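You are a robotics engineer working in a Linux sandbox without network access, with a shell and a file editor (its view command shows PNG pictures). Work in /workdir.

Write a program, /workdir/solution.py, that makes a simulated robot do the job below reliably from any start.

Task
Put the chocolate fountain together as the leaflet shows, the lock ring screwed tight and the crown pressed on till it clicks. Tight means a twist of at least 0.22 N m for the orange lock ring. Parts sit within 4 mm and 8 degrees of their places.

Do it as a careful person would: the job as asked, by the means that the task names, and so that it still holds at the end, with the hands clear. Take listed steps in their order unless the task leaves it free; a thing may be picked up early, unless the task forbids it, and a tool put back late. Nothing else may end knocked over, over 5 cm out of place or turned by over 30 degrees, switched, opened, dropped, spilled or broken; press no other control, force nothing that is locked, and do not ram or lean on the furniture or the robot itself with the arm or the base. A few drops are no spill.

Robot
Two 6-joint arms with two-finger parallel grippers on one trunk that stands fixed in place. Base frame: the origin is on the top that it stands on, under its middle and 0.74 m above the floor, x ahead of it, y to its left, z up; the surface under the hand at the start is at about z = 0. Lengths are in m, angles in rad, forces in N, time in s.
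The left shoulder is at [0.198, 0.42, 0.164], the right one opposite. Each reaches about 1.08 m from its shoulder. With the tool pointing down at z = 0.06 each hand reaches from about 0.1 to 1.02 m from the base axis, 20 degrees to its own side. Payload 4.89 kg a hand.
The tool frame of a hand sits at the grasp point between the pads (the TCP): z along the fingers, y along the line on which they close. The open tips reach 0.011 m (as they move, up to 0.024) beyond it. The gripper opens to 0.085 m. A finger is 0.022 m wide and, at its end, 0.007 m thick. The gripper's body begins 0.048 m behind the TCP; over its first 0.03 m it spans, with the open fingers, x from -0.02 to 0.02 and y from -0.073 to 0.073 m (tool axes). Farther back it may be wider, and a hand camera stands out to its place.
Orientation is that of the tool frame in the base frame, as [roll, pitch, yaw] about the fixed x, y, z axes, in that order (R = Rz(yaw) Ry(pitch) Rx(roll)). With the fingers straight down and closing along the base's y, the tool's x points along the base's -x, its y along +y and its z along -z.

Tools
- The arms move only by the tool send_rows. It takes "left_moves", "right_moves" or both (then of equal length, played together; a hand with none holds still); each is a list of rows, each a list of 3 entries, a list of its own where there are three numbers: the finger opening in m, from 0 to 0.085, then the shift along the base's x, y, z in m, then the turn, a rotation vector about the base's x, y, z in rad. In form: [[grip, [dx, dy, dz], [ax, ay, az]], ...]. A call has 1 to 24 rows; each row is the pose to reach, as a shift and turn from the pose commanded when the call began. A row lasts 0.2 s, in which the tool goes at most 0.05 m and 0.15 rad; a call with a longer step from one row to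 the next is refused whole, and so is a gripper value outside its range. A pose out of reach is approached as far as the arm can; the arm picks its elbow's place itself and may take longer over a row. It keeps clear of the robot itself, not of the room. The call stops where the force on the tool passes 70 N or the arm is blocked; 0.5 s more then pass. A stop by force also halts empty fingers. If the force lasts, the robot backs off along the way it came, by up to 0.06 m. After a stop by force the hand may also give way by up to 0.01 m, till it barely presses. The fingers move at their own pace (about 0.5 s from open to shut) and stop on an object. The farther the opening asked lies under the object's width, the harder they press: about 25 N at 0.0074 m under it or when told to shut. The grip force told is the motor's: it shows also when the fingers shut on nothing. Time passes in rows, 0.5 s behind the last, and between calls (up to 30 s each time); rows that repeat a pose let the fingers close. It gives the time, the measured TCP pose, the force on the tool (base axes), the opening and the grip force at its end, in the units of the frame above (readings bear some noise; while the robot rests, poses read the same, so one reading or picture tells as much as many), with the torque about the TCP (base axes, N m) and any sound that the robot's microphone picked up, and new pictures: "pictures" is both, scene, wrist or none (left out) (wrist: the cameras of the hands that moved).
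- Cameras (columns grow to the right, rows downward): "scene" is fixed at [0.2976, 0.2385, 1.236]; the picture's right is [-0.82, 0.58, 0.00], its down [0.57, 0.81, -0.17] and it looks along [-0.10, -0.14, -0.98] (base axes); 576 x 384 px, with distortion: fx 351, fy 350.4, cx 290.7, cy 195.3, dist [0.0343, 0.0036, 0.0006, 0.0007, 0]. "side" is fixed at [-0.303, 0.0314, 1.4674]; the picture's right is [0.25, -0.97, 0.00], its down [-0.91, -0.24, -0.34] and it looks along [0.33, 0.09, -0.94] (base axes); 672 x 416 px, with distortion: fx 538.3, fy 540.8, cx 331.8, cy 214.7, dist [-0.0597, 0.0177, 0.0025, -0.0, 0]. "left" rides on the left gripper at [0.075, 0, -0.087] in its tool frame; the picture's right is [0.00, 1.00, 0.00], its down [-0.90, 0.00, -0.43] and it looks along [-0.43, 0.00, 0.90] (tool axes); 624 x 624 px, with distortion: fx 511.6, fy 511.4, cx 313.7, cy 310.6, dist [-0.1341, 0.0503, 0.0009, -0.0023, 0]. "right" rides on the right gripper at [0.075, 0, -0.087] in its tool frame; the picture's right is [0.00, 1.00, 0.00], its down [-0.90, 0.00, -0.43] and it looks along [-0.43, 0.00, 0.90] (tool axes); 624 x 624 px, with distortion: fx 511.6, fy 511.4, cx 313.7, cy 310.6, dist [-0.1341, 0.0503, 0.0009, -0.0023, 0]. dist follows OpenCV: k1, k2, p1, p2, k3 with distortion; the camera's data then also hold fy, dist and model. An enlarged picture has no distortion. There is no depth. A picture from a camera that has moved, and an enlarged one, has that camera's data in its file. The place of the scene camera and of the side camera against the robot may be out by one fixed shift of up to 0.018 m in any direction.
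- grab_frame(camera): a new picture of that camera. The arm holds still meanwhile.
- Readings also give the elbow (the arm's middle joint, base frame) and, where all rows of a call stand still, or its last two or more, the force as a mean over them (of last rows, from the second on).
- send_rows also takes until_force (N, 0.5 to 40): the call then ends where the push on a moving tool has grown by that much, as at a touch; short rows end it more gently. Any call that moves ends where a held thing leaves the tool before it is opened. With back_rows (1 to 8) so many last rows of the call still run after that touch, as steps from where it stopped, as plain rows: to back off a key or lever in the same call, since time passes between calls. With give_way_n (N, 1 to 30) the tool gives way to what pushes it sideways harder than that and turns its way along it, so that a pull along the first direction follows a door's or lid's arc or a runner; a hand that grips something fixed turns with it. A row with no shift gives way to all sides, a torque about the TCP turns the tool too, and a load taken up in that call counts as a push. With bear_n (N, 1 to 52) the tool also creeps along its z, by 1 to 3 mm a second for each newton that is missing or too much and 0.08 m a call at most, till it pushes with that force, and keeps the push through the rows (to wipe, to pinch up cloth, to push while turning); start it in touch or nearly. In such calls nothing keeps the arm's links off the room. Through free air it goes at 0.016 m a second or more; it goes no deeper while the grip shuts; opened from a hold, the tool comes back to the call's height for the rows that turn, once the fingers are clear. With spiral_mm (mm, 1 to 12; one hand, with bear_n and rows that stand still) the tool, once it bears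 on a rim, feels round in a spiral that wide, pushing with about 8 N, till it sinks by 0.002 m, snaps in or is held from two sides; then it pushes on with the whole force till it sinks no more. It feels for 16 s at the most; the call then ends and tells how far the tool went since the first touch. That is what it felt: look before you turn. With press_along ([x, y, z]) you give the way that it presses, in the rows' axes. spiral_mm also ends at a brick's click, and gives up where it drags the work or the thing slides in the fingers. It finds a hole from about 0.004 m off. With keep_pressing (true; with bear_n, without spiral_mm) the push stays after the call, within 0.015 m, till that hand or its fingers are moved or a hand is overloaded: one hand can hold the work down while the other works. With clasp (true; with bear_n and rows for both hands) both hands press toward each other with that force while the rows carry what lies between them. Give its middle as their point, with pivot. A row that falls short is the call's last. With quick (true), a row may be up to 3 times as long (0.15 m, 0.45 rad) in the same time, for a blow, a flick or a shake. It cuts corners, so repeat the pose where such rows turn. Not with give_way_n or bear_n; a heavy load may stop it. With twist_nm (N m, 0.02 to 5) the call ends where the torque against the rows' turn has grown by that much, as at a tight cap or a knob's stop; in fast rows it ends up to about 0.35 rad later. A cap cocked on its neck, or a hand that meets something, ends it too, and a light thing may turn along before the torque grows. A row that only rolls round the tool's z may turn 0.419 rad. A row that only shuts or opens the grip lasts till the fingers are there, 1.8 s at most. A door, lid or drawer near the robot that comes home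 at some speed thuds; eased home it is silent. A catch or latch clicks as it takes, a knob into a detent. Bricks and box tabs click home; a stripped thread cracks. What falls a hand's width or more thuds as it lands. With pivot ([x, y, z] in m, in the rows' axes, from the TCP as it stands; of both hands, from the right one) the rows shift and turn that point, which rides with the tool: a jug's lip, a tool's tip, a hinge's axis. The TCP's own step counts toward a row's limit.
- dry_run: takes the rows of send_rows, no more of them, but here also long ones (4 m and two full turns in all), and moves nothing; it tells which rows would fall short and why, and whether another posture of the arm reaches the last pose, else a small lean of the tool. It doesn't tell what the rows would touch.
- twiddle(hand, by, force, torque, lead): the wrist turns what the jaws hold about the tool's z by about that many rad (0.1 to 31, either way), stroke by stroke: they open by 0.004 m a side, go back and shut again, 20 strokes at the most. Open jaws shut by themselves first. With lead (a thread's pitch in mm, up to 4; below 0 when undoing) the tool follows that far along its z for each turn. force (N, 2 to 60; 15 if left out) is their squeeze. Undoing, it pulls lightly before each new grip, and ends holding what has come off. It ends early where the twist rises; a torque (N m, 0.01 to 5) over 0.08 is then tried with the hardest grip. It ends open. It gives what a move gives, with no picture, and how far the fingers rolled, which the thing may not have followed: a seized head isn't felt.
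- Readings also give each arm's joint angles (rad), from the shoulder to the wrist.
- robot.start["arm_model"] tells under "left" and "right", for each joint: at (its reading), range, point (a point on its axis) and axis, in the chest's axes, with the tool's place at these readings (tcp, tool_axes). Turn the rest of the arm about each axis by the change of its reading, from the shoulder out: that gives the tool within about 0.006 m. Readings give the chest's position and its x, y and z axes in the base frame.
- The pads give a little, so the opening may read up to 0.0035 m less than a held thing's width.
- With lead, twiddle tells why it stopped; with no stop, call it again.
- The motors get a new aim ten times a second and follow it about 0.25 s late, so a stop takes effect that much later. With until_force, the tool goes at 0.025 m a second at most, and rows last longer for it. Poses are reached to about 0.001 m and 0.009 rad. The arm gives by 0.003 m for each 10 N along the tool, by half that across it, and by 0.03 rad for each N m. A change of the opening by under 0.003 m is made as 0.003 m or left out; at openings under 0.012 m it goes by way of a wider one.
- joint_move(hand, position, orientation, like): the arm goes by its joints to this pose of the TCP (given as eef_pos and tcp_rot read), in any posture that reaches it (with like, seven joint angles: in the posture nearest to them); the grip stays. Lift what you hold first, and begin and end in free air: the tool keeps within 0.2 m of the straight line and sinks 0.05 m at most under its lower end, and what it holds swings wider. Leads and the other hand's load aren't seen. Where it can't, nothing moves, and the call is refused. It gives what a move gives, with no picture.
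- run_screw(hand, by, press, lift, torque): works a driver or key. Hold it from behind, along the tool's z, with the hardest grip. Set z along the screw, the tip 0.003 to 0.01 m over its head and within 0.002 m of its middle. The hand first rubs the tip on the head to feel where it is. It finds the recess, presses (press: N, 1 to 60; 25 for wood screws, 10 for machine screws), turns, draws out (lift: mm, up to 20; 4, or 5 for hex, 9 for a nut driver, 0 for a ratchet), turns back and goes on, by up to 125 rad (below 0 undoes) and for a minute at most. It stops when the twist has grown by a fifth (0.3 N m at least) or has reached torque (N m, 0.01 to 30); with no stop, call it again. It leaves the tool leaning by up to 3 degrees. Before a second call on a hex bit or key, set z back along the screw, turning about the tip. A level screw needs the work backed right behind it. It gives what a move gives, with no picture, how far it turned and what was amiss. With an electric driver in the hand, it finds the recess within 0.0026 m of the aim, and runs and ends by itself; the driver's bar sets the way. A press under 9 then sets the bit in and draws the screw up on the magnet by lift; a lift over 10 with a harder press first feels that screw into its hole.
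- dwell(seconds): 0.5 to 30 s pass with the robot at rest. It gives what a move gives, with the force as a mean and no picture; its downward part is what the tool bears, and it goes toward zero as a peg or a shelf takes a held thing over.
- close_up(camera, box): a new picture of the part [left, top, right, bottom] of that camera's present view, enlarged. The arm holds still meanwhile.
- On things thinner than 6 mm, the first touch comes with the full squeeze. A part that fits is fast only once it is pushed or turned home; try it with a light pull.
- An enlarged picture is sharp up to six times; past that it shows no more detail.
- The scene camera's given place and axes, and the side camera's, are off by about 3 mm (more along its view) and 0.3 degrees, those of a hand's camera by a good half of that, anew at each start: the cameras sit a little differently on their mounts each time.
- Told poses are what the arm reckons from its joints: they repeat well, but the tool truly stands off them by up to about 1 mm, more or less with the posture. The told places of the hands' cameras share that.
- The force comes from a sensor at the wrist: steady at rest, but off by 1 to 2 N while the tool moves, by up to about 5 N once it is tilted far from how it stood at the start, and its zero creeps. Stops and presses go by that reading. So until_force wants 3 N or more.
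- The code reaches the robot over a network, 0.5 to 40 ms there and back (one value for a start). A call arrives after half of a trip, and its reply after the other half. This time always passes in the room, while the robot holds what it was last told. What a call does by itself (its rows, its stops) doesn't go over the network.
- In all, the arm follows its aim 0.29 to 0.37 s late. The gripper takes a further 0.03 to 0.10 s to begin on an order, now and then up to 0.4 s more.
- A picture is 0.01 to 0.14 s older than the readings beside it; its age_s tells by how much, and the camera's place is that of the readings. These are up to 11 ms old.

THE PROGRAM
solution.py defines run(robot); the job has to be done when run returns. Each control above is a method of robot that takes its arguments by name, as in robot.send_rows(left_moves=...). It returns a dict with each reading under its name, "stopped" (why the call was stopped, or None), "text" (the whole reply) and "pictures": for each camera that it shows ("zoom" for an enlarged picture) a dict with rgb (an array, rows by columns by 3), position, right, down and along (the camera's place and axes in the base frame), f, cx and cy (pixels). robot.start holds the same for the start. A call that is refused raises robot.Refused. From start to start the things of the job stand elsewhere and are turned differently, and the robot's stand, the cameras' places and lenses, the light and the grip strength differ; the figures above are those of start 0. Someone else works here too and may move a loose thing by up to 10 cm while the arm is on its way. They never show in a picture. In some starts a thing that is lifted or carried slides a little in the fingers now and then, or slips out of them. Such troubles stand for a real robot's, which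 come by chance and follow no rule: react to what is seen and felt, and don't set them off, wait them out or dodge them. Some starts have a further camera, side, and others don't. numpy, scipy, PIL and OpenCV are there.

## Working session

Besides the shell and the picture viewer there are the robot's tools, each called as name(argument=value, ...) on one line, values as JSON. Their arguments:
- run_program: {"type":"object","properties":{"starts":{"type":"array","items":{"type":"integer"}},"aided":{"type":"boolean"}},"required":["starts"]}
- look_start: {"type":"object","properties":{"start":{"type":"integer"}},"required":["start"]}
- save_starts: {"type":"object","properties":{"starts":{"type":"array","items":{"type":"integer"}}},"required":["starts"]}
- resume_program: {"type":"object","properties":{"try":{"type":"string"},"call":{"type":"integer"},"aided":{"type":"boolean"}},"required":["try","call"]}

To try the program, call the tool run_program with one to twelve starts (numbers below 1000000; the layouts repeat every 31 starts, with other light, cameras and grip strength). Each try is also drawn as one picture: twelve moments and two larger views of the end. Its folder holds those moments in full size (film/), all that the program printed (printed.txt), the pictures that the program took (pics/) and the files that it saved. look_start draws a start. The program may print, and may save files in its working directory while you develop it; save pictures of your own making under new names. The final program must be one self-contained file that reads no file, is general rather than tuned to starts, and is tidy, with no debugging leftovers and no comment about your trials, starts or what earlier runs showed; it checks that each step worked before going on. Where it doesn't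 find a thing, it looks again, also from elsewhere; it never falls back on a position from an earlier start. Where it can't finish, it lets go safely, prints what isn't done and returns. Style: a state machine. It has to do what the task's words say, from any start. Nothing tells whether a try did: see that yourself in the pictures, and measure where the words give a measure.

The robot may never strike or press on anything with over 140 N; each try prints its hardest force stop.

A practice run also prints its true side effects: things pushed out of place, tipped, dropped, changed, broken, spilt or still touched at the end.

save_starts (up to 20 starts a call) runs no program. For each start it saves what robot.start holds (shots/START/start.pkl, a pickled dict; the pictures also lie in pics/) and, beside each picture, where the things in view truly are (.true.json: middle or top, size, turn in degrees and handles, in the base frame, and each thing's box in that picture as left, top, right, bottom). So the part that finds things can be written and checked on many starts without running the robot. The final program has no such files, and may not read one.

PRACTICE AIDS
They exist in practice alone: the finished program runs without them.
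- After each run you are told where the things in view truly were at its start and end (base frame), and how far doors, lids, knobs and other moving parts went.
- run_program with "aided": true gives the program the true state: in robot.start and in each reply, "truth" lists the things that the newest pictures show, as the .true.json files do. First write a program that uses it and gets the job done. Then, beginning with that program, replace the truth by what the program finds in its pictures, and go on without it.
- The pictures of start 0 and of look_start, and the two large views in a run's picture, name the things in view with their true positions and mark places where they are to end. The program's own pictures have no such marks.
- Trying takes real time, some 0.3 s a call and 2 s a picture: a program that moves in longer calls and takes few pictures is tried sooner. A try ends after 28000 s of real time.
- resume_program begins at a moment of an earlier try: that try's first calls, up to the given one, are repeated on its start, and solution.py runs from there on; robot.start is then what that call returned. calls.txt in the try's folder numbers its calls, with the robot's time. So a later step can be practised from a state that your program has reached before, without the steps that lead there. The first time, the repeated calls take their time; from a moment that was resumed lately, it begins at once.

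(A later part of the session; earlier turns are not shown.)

run_program(starts=[31026,31017,31029,31023,31025,31000,31008,31019,31002,31005,31010,31018])

```text
start 31026: the program ran to its end; ended at 573 s after 204 calls; force stops 0; side effects: none; picture: runs/076_start31026/film.png
truly, at the start (base frame, m): fountain base middle [0.232, 0.149, 0.046], turned -97.0 degrees; fountain basin middle [0.313, 0.461, 0.016], turned 92.0 degrees; white auger middle [0.351, -0.087, 0.082], turned -94.0 degrees; fountain column middle [0.391, 0.257, 0.071], turned -60.0 degrees; large tier middle [0.173, -0.024, 0.018], turned 179.0 degrees; medium tier middle [0.389, -0.234, 0.017], turned -32.0 degrees; small tier middle [0.219, -0.228, 0.015], turned 175.0 degrees; orange lock ring middle [0.11, 0.294, 0.007], turned -132.0 degrees; purple crown middle [0.481, 0.019, 0.012], turned 166.0 degrees; leaflet middle [0.652, 0.153, 0.133], turned -86.0 degrees; milk pan middle [0.63, -0.36, 0.049], turned -90.0 degrees; drying block middle [0.353, -0.051, 0.015], turned -94.0 degrees
truly, at the end (base frame, m): fountain base middle [0.232, 0.15, 0.046], turned -98.0 degrees; fountain basin middle [0.232, 0.149, 0.071], turned 30.0 degrees; white auger middle [0.231, 0.15, 0.134], turned -79.0 degrees; fountain column middle [0.232, 0.15, 0.143], turned -89.0 degrees; large tier middle [0.232, 0.15, 0.121], turned -166.0 degrees; medium tier middle [0.232, 0.15, 0.155], turned -12.0 degrees; small tier middle [0.232, 0.15, 0.184], turned -170.0 degrees; orange lock ring middle [0.232, 0.15, 0.084], turned -132.0 degrees; purple crown middle [0.232, 0.15, 0.216], turned -179.0 degrees
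basin: it is not where it was
basin: fitted, +0.5 mm from its seat, leaning by 0.2 degrees
lock ring: screwed tight with 0.37 N m, -0.2 mm from its seat, leaning by 0.7 degrees
auger: fitted, +0.4 mm from its seat, leaning by 5.4 degrees
column: fitted, +0.8 mm from its seat, leaning by 0.1 degrees
large tier: fitted, +1.0 mm from its seat, leaning by 0.9 degrees
medium tier: fitted, +0.7 mm from its seat, leaning by 0.2 degrees
small tier: fitted, +0.6 mm from its seat, leaning by 0.4 degrees
crown: clicked home, -0.2 mm from its seat, leaning by 0.2 degrees
The fountain is put together.

start 31017: the program ran to its end; ended at 614 s after 237 calls; force stops 0; side effects: none; picture: runs/076_start31017/film.png
truly, at the start (base frame, m): fountain base middle [0.378, 0.142, 0.046], turned 104.0 degrees; fountain basin middle [0.294, 0.385, 0.016], turned -13.0 degrees; white auger middle [0.442, -0.09, 0.082], turned -80.0 degrees; fountain column middle [0.514, -0.251, 0.071], turned -89.0 degrees; large tier middle [0.301, -0.072, 0.018], turned -89.0 degrees; medium tier middle [0.385, -0.278, 0.017], turned 6.0 degrees; small tier middle [0.164, -0.127, 0.015], turned -9.0 degrees; orange lock ring middle [0.129, 0.564, 0.007], turned 40.0 degrees; purple crown middle [0.357, 0.548, 0.012], turned 144.0 degrees; drying block middle [0.436, -0.055, 0.015], turned -80.0 degrees; leaflet middle [0.66, 0.183, 0.133], turned -75.0 degrees
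truly, at the end (base frame, m): fountain base middle [0.377, 0.143, 0.046], turned 105.0 degrees; fountain basin middle [0.378, 0.142, 0.071], turned -58.0 degrees; white auger middle [0.378, 0.143, 0.134], turned -61.0 degrees; fountain column middle [0.377, 0.142, 0.143], turned -63.0 degrees; large tier middle [0.377, 0.142, 0.121], turned -57.0 degrees; medium tier middle [0.377, 0.142, 0.155], turned 36.0 degrees; small tier middle [0.377, 0.142, 0.184], turned -11.0 degrees; orange lock ring middle [0.377, 0.143, 0.084], turned -90.0 degrees; purple crown middle [0.377, 0.142, 0.216], turned 70.0 degrees
basin: fitted, +0.6 mm from its seat, leaning by 0.1 degrees
lock ring: screwed tight with 0.40 N m, -0.3 mm from its seat, leaning by 0.5 degrees
auger: fitted, +2.3 mm from its seat, leaning by 1.2 degrees
column: the left arm was stopped: stopped in row 5 (left hand): the held thing left the tool; the commanded pose is now the measured one
column: fitted, +0.0 mm from its seat, leaning by 0.1 degrees
large tier: fitted, +0.6 mm from its seat, leaning by 0.9 degrees
medium tier: fitted, +1.0 mm from its seat, leaning by 0.5 degrees
small tier: fitted, +0.8 mm from its seat, leaning by 0.6 degrees
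crown: clicked home, +0.7 mm from its seat, leaning by 0.2 degrees
The fountain is put together.

start 31029: the program ran to its end; ended at 651 s after 241 calls; force stops 0; side effects: none; picture: runs/076_start31029/film.png
truly, at the start (base frame, m): fountain base middle [0.074, 0.172, 0.046], turned 99.0 degrees; fountain basin middle [0.33, 0.457, 0.016], turned 70.0 degrees; white auger middle [0.41, -0.114, 0.082], turned -76.0 degrees; fountain column middle [0.344, 0.062, 0.071], turned 128.0 degrees; large tier middle [0.176, -0.054, 0.018], turned 50.0 degrees; medium tier middle [0.362, -0.259, 0.017], turned 176.0 degrees; small tier middle [0.185, -0.296, 0.015], turned -132.0 degrees; orange lock ring middle [0.149, 0.511, 0.007], turned -171.0 degrees; purple crown middle [0.453, 0.25, 0.012], turned 168.0 degrees; leaflet middle [0.647, 0.204, 0.133], turned -94.0 degrees; milk pan middle [0.63, -0.41, 0.049], turned -90.0 degrees; drying block middle [0.401, -0.079, 0.015], turned -76.0 degrees
truly, at the end (base frame, m): fountain base middle [0.074, 0.172, 0.046], turned 99.0 degrees; fountain basin middle [0.074, 0.172, 0.071], turned -20.0 degrees; white auger middle [0.074, 0.172, 0.134], turned -91.0 degrees; fountain column middle [0.075, 0.172, 0.143], turned 97.0 degrees; large tier middle [0.074, 0.172, 0.121], turned 49.0 degrees; medium tier middle [0.074, 0.172, 0.155], turned 176.0 degrees; small tier middle [0.075, 0.172, 0.184], turned 123.0 degrees; orange lock ring middle [0.074, 0.172, 0.084], turned 46.0 degrees; purple crown middle [0.075, 0.172, 0.216], turned -178.0 degrees; milk pan middle [0.63, -0.41, 0.049], turned -90.0 degrees
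lock ring: it is not where it was
basin: fitted, +0.5 mm from its seat, leaning by 0.1 degrees
lock ring: screwed tight with 0.45 N m, +0.4 mm from its seat, leaning by 0.2 degrees
auger: fitted, +0.3 mm from its seat, leaning by 0.3 degrees
column: fitted, +0.5 mm from its seat, leaning by 0.1 degrees
large tier: fitted, +0.8 mm from its seat, leaning by 0.7 degrees
medium tier: fitted, +0.6 mm from its seat, leaning by 0.2 degrees
small tier: fitted, +0.4 mm from its seat, leaning by 0.2 degrees
crown: clicked home, +0.5 mm from its seat, leaning by 0.2 degrees
The fountain is put together.

start 31023: the program ran to its end; ended at 579 s after 208 calls; force stops 0; side effects: none; picture: runs/076_start31023/film.png
truly, at the start (base frame, m): fountain base middle [0.285, 0.125, 0.046], turned -90.0 degrees; fountain basin middle [0.265, 0.342, 0.016], turned -97.0 degrees; white auger middle [0.432, -0.071, 0.082], turned -83.0 degrees; fountain column middle [0.532, 0.065, 0.071], turned -81.0 degrees; large tier middle [0.268, -0.049, 0.018], turned -86.0 degrees; medium tier middle [0.459, -0.206, 0.017], turned 54.0 degrees; small tier middle [0.255, -0.254, 0.015], turned 140.0 degrees; orange lock ring middle [0.15, 0.55, 0.007], turned 79.0 degrees; purple crown middle [0.462, 0.237, 0.012], turned 112.0 degrees; drying block middle [0.428, -0.035, 0.015], turned -83.0 degrees; leaflet middle [0.672, 0.126, 0.133], turned -91.0 degrees; milk pan middle [0.68, -0.41, 0.049], turned -90.0 degrees
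truly, at the end (base frame, m): fountain base middle [0.285, 0.126, 0.046], turned -92.0 degrees; fountain basin middle [0.284, 0.126, 0.071], turned -144.0 degrees; white auger middle [0.285, 0.126, 0.134], turned -67.0 degrees; fountain column middle [0.285, 0.126, 0.143], turned -96.0 degrees; large tier middle [0.285, 0.126, 0.121], turned -71.0 degrees; medium tier middle [0.285, 0.126, 0.155], turned 69.0 degrees; small tier middle [0.285, 0.127, 0.184], turned -160.0 degrees; orange lock ring middle [0.285, 0.126, 0.084], turned -36.0 degrees; purple crown middle [0.285, 0.126, 0.216], turned 112.0 degrees
basin: fitted, -0.3 mm from its seat, leaning by 0.0 degrees
lock ring: screwed tight with 0.39 N m, -0.7 mm from its seat, leaning by 1.0 degrees
auger: fitted, +1.5 mm from its seat, leaning by 4.5 degrees
column: fitted, +0.4 mm from its seat, leaning by 0.2 degrees
large tier: fitted, -0.1 mm from its seat, leaning by 0.6 degrees
medium tier: fitted, +0.4 mm from its seat, leaning by 0.4 degrees
small tier: it is not where it was
small tier: fitted, +0.5 mm from its seat, leaning by 0.3 degrees
crown: clicked home, +0.4 mm from its seat, leaning by 0.1 degrees
The fountain is put together.

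start 31025: the program ran to its end; ended at 743 s after 267 calls; force stops 0; side effects: none; picture: runs/076_start31025/film.png
truly, at the start (base frame, m): fountain base middle [0.31, 0.128, 0.046], turned 80.0 degrees; fountain basin middle [0.288, 0.344, 0.016], turned -166.0 degrees; white auger middle [0.507, -0.035, 0.082], turned -63.0 degrees; fountain column middle [0.474, -0.114, 0.071], turned 3.0 degrees; large tier middle [0.234, -0.104, 0.018], turned 5.0 degrees; medium tier middle [0.372, -0.325, 0.017], turned 67.0 degrees; small tier middle [0.105, -0.256, 0.015], turned -155.0 degrees; orange lock ring middle [0.133, 0.231, 0.007], turned 7.0 degrees; purple crown middle [0.514, 0.442, 0.012], turned 59.0 degrees; drying block middle [0.49, -0.003, 0.015], turned -63.0 degrees; leaflet middle [0.708, 0.058, 0.133], turned -90.0 degrees; milk pan middle [0.68, -0.41, 0.049], turned -90.0 degrees
truly, at the end (base frame, m): fountain base middle [0.31, 0.128, 0.046], turned 80.0 degrees; fountain basin middle [0.309, 0.128, 0.071], turned 153.0 degrees; white auger middle [0.31, 0.128, 0.134], turned -64.0 degrees; fountain column middle [0.31, 0.128, 0.143], turned 21.0 degrees; large tier middle [0.31, 0.128, 0.121], turned 34.0 degrees; medium tier middle [0.309, 0.128, 0.154], turned 95.0 degrees; small tier middle [0.31, 0.128, 0.184], turned -36.0 degrees; orange lock ring middle [0.31, 0.128, 0.084], turned -6.0 degrees; purple crown middle [0.31, 0.128, 0.216], turned 46.0 degrees
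basin: fitted, -0.1 mm from its seat, leaning by 0.2 degrees
lock ring: screwed tight with 0.36 N m, +0.0 mm from its seat, leaning by 0.8 degrees
auger: fitted, +0.2 mm from its seat, leaning by 0.3 degrees
column: fitted, -0.1 mm from its seat, leaning by 0.2 degrees
large tier: fitted, +0.9 mm from its seat, leaning by 0.5 degrees
medium tier: fitted, +0.7 mm from its seat, leaning by 0.7 degrees
small tier: the right arm was stopped: stopped in row 19 (right hand): the held thing left the tool; the commanded pose is now the measured one
small tier: it is not on the fountain
small tier: fitted, +0.8 mm from its seat, leaning by 0.8 degrees
crown: it is not where it was
crown: clicked home, +0.8 mm from its seat, leaning by 0.2 degrees
The fountain is put together.

start 31000: the program ran to its end; ended at 544 s after 202 calls; force stops 0; side effects: none; picture: runs/076_start31000/film.png
truly, at the start (base frame, m): fountain base middle [0.235, 0.164, 0.046], turned -180.0 degrees; fountain basin middle [0.268, 0.378, 0.016], turned 175.0 degrees; white auger middle [0.413, 0.008, 0.082], turned -92.0 degrees; fountain column middle [0.028, -0.128, 0.071], turned -30.0 degrees; large tier middle [0.229, -0.026, 0.018], turned -128.0 degrees; medium tier middle [0.409, -0.196, 0.017], turned 70.0 degrees; small tier middle [0.137, -0.248, 0.015], turned 88.0 degrees; orange lock ring middle [0.087, 0.572, 0.007], turned 134.0 degrees; purple crown middle [0.339, 0.544, 0.012], turned -138.0 degrees; drying block middle [0.415, 0.044, 0.015], turned -92.0 degrees; leaflet middle [0.636, 0.15, 0.133], turned -86.0 degrees
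truly, at the end (base frame, m): fountain base middle [0.234, 0.165, 0.046], turned 174.0 degrees; fountain basin middle [0.234, 0.165, 0.071], turned 109.0 degrees; white auger middle [0.234, 0.165, 0.134], turned -92.0 degrees; fountain column middle [0.234, 0.165, 0.143], turned 29.0 degrees; large tier middle [0.234, 0.165, 0.121], turned -113.0 degrees; medium tier middle [0.234, 0.165, 0.155], turned 86.0 degrees; small tier middle [0.234, 0.165, 0.184], turned 28.0 degrees; orange lock ring middle [0.234, 0.165, 0.084], turned -30.0 degrees; purple crown middle [0.234, 0.165, 0.216], turned 148.0 degrees; milk pan middle [0.63, -0.41, 0.049], turned -90.0 degrees
basin: fitted, +0.2 mm from its seat, leaning by 0.1 degrees
lock ring: screwed tight with 0.39 N m, -1.0 mm from its seat, leaning by 0.8 degrees
auger: fitted, +1.7 mm from its seat, leaning by 1.1 degrees
column: fitted, -0.4 mm from its seat, leaning by 0.1 degrees
large tier: fitted, +0.6 mm from its seat, leaning by 1.2 degrees
medium tier: fitted, +0.6 mm from its seat, leaning by 0.8 degrees
small tier: fitted, +0.8 mm from its seat, leaning by 0.7 degrees
crown: clicked home, +0.3 mm from its seat, leaning by 0.1 degrees
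The fountain is put together.

start 31008: the program ran to its end; ended at 505 s after 184 calls; force stops 0; side effects: none; picture: runs/076_start31008/film.png
truly, at the start (base frame, m): fountain base middle [0.407, 0.214, 0.046], turned -88.0 degrees; fountain basin middle [0.369, 0.45, 0.016], turned 16.0 degrees; white auger middle [0.404, -0.026, 0.082], turned -97.0 degrees; fountain column middle [0.501, -0.088, 0.071], turned 15.0 degrees; large tier middle [0.281, -0.039, 0.018], turned 3.0 degrees; medium tier middle [0.382, -0.301, 0.017], turned 133.0 degrees; small tier middle [0.116, -0.058, 0.015], turned -75.0 degrees; orange lock ring middle [0.179, 0.486, 0.007], turned 5.0 degrees; purple crown middle [0.234, 0.216, 0.012], turned 139.0 degrees; drying block middle [0.409, 0.01, 0.015], turned -97.0 degrees; leaflet middle [0.666, 0.232, 0.133], turned -82.0 degrees; milk pan middle [0.68, -0.36, 0.049], turned -90.0 degrees
truly, at the end (base frame, m): fountain base middle [0.407, 0.214, 0.046], turned -88.0 degrees; fountain basin middle [0.407, 0.214, 0.071], turned -25.0 degrees; white auger middle [0.406, 0.214, 0.134], turned -66.0 degrees; fountain column middle [0.406, 0.214, 0.143], turned 44.0 degrees; large tier middle [0.406, 0.214, 0.121], turned 29.0 degrees; medium tier middle [0.406, 0.214, 0.154], turned 178.0 degrees; small tier middle [0.406, 0.214, 0.184], turned -15.0 degrees; orange lock ring middle [0.407, 0.214, 0.084], turned -78.0 degrees; purple crown middle [0.406, 0.214, 0.216], turned 138.0 degrees
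basin: fitted, +0.4 mm from its seat, leaning by 0.0 degrees
lock ring: screwed tight with 0.38 N m, -0.1 mm from its seat, leaning by 0.5 degrees
auger: fitted, +1.0 mm from its seat, leaning by 4.9 degrees
column: fitted, -0.2 mm from its seat, leaning by 0.0 degrees
large tier: fitted, +0.2 mm from its seat, leaning by 0.2 degrees
medium tier: fitted, +0.2 mm from its seat, leaning by 0.3 degrees
small tier: fitted, +0.7 mm from its seat, leaning by 0.4 degrees
crown: clicked home, +0.2 mm from its seat, leaning by 0.1 degrees
The fountain is put together.

start 31019: the program ran to its end; ended at 554 s after 196 calls; force stops 0; side effects: none; picture: runs/076_start31019/film.png
truly, at the start (base frame, m): fountain base middle [0.448, 0.026, 0.046], turned 176.0 degrees; fountain basin middle [0.389, 0.244, 0.016], turned 127.0 degrees; white auger middle [0.405, -0.193, 0.082], turned -98.0 degrees; fountain column middle [0.162, 0.035, 0.071], turned 167.0 degrees; large tier middle [0.258, -0.13, 0.018], turned 87.0 degrees; medium tier middle [0.404, -0.356, 0.017], turned 19.0 degrees; small tier middle [0.117, -0.259, 0.015], turned 159.0 degrees; orange lock ring middle [0.24, 0.045, 0.007], turned -57.0 degrees; purple crown middle [0.146, 0.293, 0.012], turned -87.0 degrees; drying block middle [0.41, -0.158, 0.015], turned -98.0 degrees; leaflet middle [0.67, -0.069, 0.133], turned -89.0 degrees; milk pan middle [0.68, -0.51, 0.049], turned -90.0 degrees
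truly, at the end (base frame, m): fountain base middle [0.446, 0.025, 0.046], turned 172.0 degrees; fountain basin middle [0.446, 0.026, 0.071], turned 107.0 degrees; white auger middle [0.446, 0.025, 0.134], turned -83.0 degrees; fountain column middle [0.446, 0.025, 0.143], turned 137.0 degrees; large tier middle [0.446, 0.025, 0.121], turned 84.0 degrees; medium tier middle [0.446, 0.025, 0.154], turned 64.0 degrees; small tier middle [0.446, 0.025, 0.184], turned 160.0 degrees; orange lock ring middle [0.446, 0.025, 0.084], turned -84.0 degrees; purple crown middle [0.446, 0.025, 0.216], turned -87.0 degrees
basin: fitted, +0.1 mm from its seat, leaning by 0.1 degrees
lock ring: screwed tight with 0.44 N m, +0.2 mm from its seat, leaning by 0.8 degrees
auger: fitted, +2.3 mm from its seat, leaning by 0.4 degrees
column: fitted, +0.2 mm from its seat, leaning by 0.1 degrees
large tier: fitted, +0.2 mm from its seat, leaning by 0.4 degrees
medium tier: fitted, +0.3 mm from its seat, leaning by 0.3 degrees
small tier: fitted, +0.5 mm from its seat, leaning by 0.8 degrees
crown: clicked home, +0.1 mm from its seat, leaning by 0.6 degrees
The fountain is put together.

start 31002: the program ran to its end; ended at 562 s after 211 calls; force stops 0; side effects: none; picture: runs/076_start31002/film.png
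truly, at the start (base frame, m): fountain base middle [0.283, 0.055, 0.046], turned -95.0 degrees; fountain basin middle [0.053, 0.217, 0.016], turned 127.0 degrees; white auger middle [0.388, -0.153, 0.082], turned -98.0 degrees; fountain column middle [0.399, 0.235, 0.071], turned 121.0 degrees; large tier middle [0.233, -0.141, 0.018], turned -94.0 degrees; medium tier middle [0.458, -0.318, 0.017], turned -31.0 degrees; small tier middle [0.253, -0.344, 0.015], turned 18.0 degrees; orange lock ring middle [0.327, 0.351, 0.007], turned -168.0 degrees; purple crown middle [0.389, 0.548, 0.012], turned 147.0 degrees; leaflet middle [0.588, 0.14, 0.133], turned -79.0 degrees; drying block middle [0.393, -0.118, 0.015], turned -98.0 degrees; milk pan middle [0.63, -0.46, 0.049], turned -90.0 degrees
truly, at the end (base frame, m): fountain base middle [0.282, 0.055, 0.046], turned -100.0 degrees; fountain basin middle [0.282, 0.055, 0.071], turned 137.0 degrees; white auger middle [0.282, 0.055, 0.134], turned -84.0 degrees; fountain column middle [0.282, 0.056, 0.143], turned 91.0 degrees; large tier middle [0.282, 0.056, 0.121], turned -80.0 degrees; medium tier middle [0.282, 0.056, 0.154], turned -17.0 degrees; small tier middle [0.282, 0.056, 0.184], turned 77.0 degrees; orange lock ring middle [0.282, 0.055, 0.084], turned 117.0 degrees; purple crown middle [0.282, 0.056, 0.216], turned 58.0 degrees
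basin: fitted, +0.5 mm from its seat, leaning by 0.1 degrees
lock ring: screwed tight with 0.49 N m, -0.3 mm from its seat, leaning by 0.6 degrees
auger: fitted, +1.6 mm from its seat, leaning by 0.9 degrees
column: fitted, +0.5 mm from its seat, leaning by 0.1 degrees
large tier: fitted, +0.9 mm from its seat, leaning by 0.9 degrees
medium tier: fitted, +1.1 mm from its seat, leaning by 1.1 degrees
small tier: fitted, +0.8 mm from its seat, leaning by 0.7 degrees
crown: clicked home, +0.5 mm from its seat, leaning by 0.4 degrees
The fountain is put together.

start 31005: the program ran to its end; ended at 561 s after 199 calls; force stops 0; side effects: none; picture: runs/076_start31005/film.png
truly, at the start (base frame, m): fountain base middle [0.203, -0.004, 0.046], turned -69.0 degrees; fountain basin middle [0.125, 0.221, 0.016], turned -20.0 degrees; white auger middle [0.448, -0.246, 0.082], turned -98.0 degrees; fountain column middle [0.435, -0.005, 0.071], turned 178.0 degrees; large tier middle [0.28, -0.188, 0.018], turned 1.0 degrees; medium tier middle [0.41, -0.369, 0.017], turned 136.0 degrees; small tier middle [0.228, -0.404, 0.015], turned -175.0 degrees; orange lock ring middle [0.446, 0.278, 0.007], turned -11.0 degrees; purple crown middle [0.438, 0.074, 0.012], turned 86.0 degrees; leaflet middle [0.638, -0.086, 0.133], turned -88.0 degrees; milk pan middle [0.63, -0.56, 0.049], turned -90.0 degrees; drying block middle [0.453, -0.21, 0.015], turned -98.0 degrees
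truly, at the end (base frame, m): fountain base middle [0.203, -0.004, 0.046], turned -70.0 degrees; fountain basin middle [0.203, -0.004, 0.071], turned -35.0 degrees; white auger middle [0.202, -0.004, 0.134], turned -82.0 degrees; fountain column middle [0.202, -0.004, 0.143], turned 163.0 degrees; large tier middle [0.202, -0.004, 0.121], turned 1.0 degrees; medium tier middle [0.202, -0.004, 0.154], turned 136.0 degrees; small tier middle [0.202, -0.004, 0.184], turned -85.0 degrees; orange lock ring middle [0.203, -0.004, 0.084], turned -64.0 degrees; purple crown middle [0.202, -0.004, 0.216], turned 102.0 degrees; milk pan middle [0.63, -0.56, 0.049], turned -90.0 degrees
basin: fitted, +0.5 mm from its seat, leaning by 0.1 degrees
lock ring: screwed tight with 0.42 N m, +1.1 mm from its seat, leaning by 0.6 degrees
auger: fitted, -0.4 mm from its seat, leaning by 0.2 degrees
column: fitted, +0.2 mm from its seat, leaning by 0.1 degrees
large tier: fitted, +0.5 mm from its seat, leaning by 0.3 degrees
medium tier: fitted, +0.7 mm from its seat, leaning by 0.0 degrees
small tier: fitted, +0.3 mm from its seat, leaning by 0.6 degrees
crown: clicked home, +0.1 mm from its seat, leaning by 0.2 degrees
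The fountain is put together.

start 31010: the program ran to its end; ended at 640 s after 239 calls; force stops 0; side effects: none; picture: runs/076_start31010/film.png
truly, at the start (base frame, m): fountain base middle [0.234, 0.23, 0.046], turned 83.0 degrees; fountain basin middle [0.403, 0.582, 0.016], turned -167.0 degrees; white auger middle [0.413, -0.029, 0.082], turned -114.0 degrees; fountain column middle [0.307, 0.387, 0.071], turned -100.0 degrees; large tier middle [0.282, 0.02, 0.018], turned 3.0 degrees; medium tier middle [0.411, -0.186, 0.017], turned -129.0 degrees; small tier middle [0.22, -0.211, 0.015], turned -159.0 degrees; orange lock ring middle [0.231, 0.608, 0.007], turned 116.0 degrees; purple crown middle [0.426, 0.266, 0.012], turned -32.0 degrees; leaflet middle [0.629, 0.126, 0.133], turned -87.0 degrees; drying block middle [0.427, 0.004, 0.015], turned -114.0 degrees; milk pan middle [0.68, -0.31, 0.049], turned -90.0 degrees
truly, at the end (base frame, m): fountain base middle [0.233, 0.23, 0.046], turned 82.0 degrees; fountain basin middle [0.233, 0.229, 0.071], turned 131.0 degrees; white auger middle [0.233, 0.23, 0.134], turned -70.0 degrees; fountain column middle [0.234, 0.23, 0.143], turned -146.0 degrees; large tier middle [0.234, 0.229, 0.121], turned 19.0 degrees; medium tier middle [0.234, 0.23, 0.154], turned -97.0 degrees; small tier middle [0.234, 0.23, 0.184], turned -119.0 degrees; orange lock ring middle [0.233, 0.23, 0.084], turned 2.0 degrees; purple crown middle [0.234, 0.23, 0.216], turned -17.0 degrees
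basin: fitted, +0.4 mm from its seat, leaning by 0.1 degrees
lock ring: screwed tight with 0.41 N m, +0.3 mm from its seat, leaning by 0.6 degrees
auger: fitted, +0.4 mm from its seat, leaning by 6.3 degrees
column: fitted, +0.6 mm from its seat, leaning by 0.2 degrees
large tier: the left arm was stopped: stopped in row 5 (left hand): the held thing left the tool; the commanded pose is now the measured one
large tier: fitted, +0.8 mm from its seat, leaning by 0.4 degrees
medium tier: fitted, +1.5 mm from its seat, leaning by 0.1 degrees
small tier: fitted, +0.4 mm from its seat, leaning by 0.4 degrees
crown: clicked home, +0.8 mm from its seat, leaning by 0.1 degrees
The fountain is put together.

start 31018: the program ran to its end; ended at 665 s after 245 calls; force stops 0; side effects: none; picture: runs/076_start31018/film.png
truly, at the start (base frame, m): fountain base middle [0.332, 0.053, 0.046], turned -79.0 degrees; fountain basin middle [0.478, 0.297, 0.016], turned 135.0 degrees; white auger middle [0.483, -0.272, 0.082], turned -79.0 degrees; fountain column middle [0.543, -0.385, 0.019], turned -153.0 degrees; large tier middle [0.327, -0.142, 0.018], turned -101.0 degrees; medium tier middle [0.502, -0.473, 0.017], turned 123.0 degrees; small tier middle [0.118, -0.236, 0.015], turned 81.0 degrees; orange lock ring middle [0.155, 0.088, 0.007], turned 62.0 degrees; purple crown middle [0.148, 0.263, 0.012], turned 150.0 degrees; milk pan middle [0.68, -0.61, 0.049], turned -90.0 degrees; drying block middle [0.475, -0.237, 0.015], turned -79.0 degrees; leaflet middle [0.671, -0.137, 0.133], turned -85.0 degrees
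truly, at the end (base frame, m): fountain base middle [0.332, 0.053, 0.046], turned -82.0 degrees; fountain basin middle [0.332, 0.053, 0.071], turned 87.0 degrees; white auger middle [0.331, 0.053, 0.134], turned -64.0 degrees; fountain column middle [0.331, 0.053, 0.143], turned -23.0 degrees; large tier middle [0.331, 0.053, 0.121], turned -86.0 degrees; medium tier middle [0.332, 0.053, 0.154], turned -174.0 degrees; small tier middle [0.332, 0.053, 0.184], turned 81.0 degrees; orange lock ring middle [0.332, 0.053, 0.084], turned 65.0 degrees; purple crown middle [0.331, 0.053, 0.216], turned 135.0 degrees
basin: fitted, +0.4 mm from its seat, leaning by 0.2 degrees
lock ring: screwed tight with 0.36 N m, -0.2 mm from its seat, leaning by 0.7 degrees
auger: fitted, -0.1 mm from its seat, leaning by 0.3 degrees
column: fitted, -0.3 mm from its seat, leaning by 0.1 degrees
large tier: fitted, -0.1 mm from its seat, leaning by 0.4 degrees
medium tier: it is not where it was
medium tier: fitted, +0.5 mm from its seat, leaning by 0.2 degrees
small tier: fitted, +0.5 mm from its seat, leaning by 0.9 degrees
crown: clicked home, -0.0 mm from its seat, leaning by 0.4 degrees
The fountain is put together.
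```

View /workdir/runs/076_start31025/film.png

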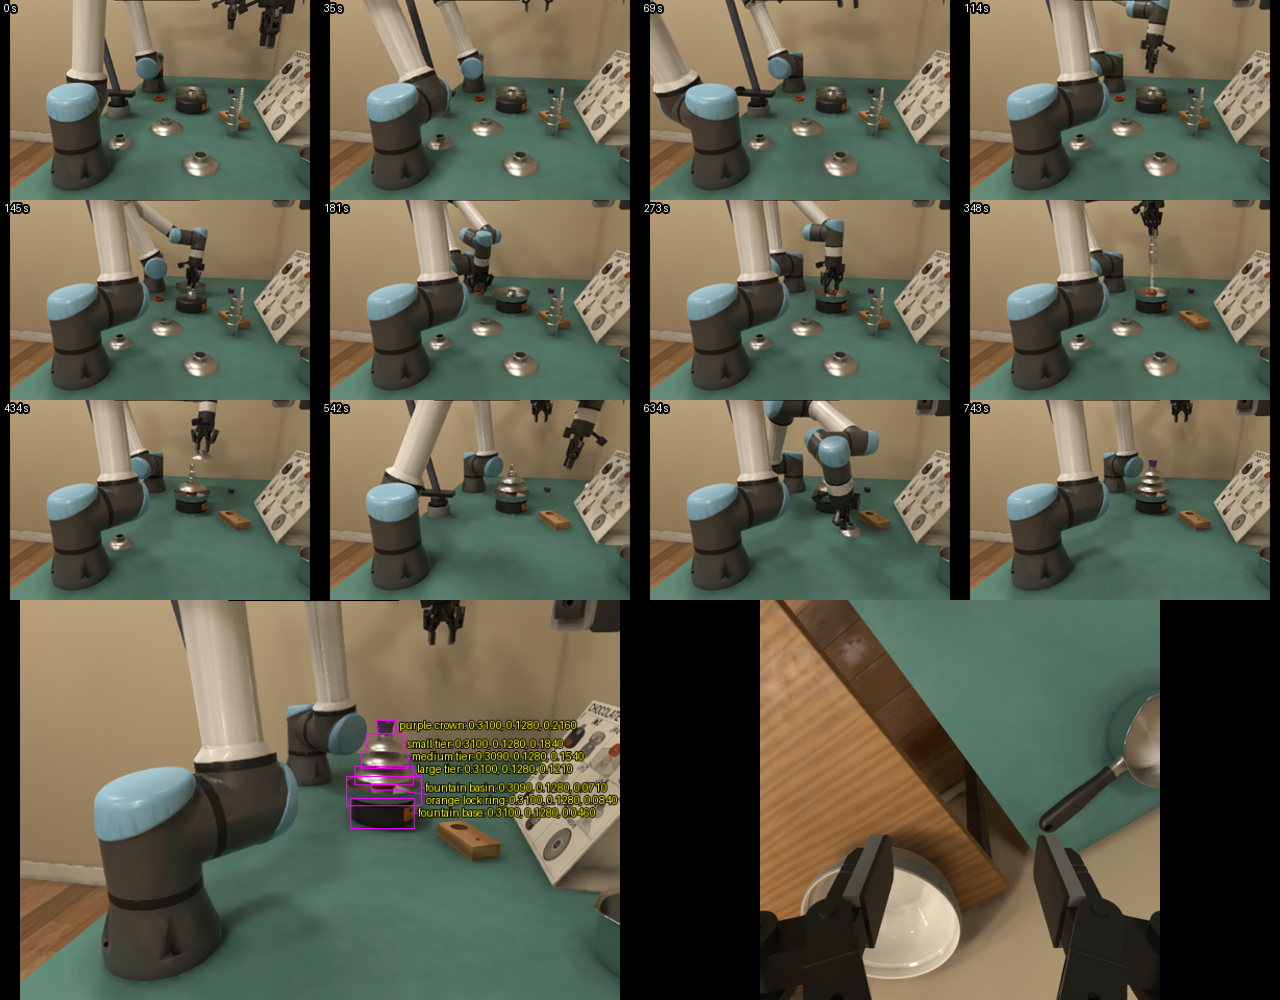

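```bash
cd /workdir && cmp solution.py runs/076_start31018/solution.py && echo "same as tested"; grep -n -E "open\(|pickle|truth|imwrite|\.save|start ?[0-9]|trial|TODO|debug" solution.py; grep -n -E "^(import|from) " solution.py; awk 'length>120' solution.py | wc -l; grep -c "left the tool" runs/073_start24825/printed.txt runs/076_*/printed.txt | grep -v ":0"
```

```text
same as tested
7:from collections import Counter
8:from contextlib import suppress
9:from copy import copy
10:from dataclasses import dataclass, field, replace
11:from functools import cached_property
12:from itertools import islice, zip_longest
14:import cv2
15:import numpy as np
16:from scipy.spatial.transform import Rotation, Slerp
0
runs/076_start31010/printed.txt:1
runs/076_start31017/printed.txt:1
runs/076_start31025/printed.txt:1
```

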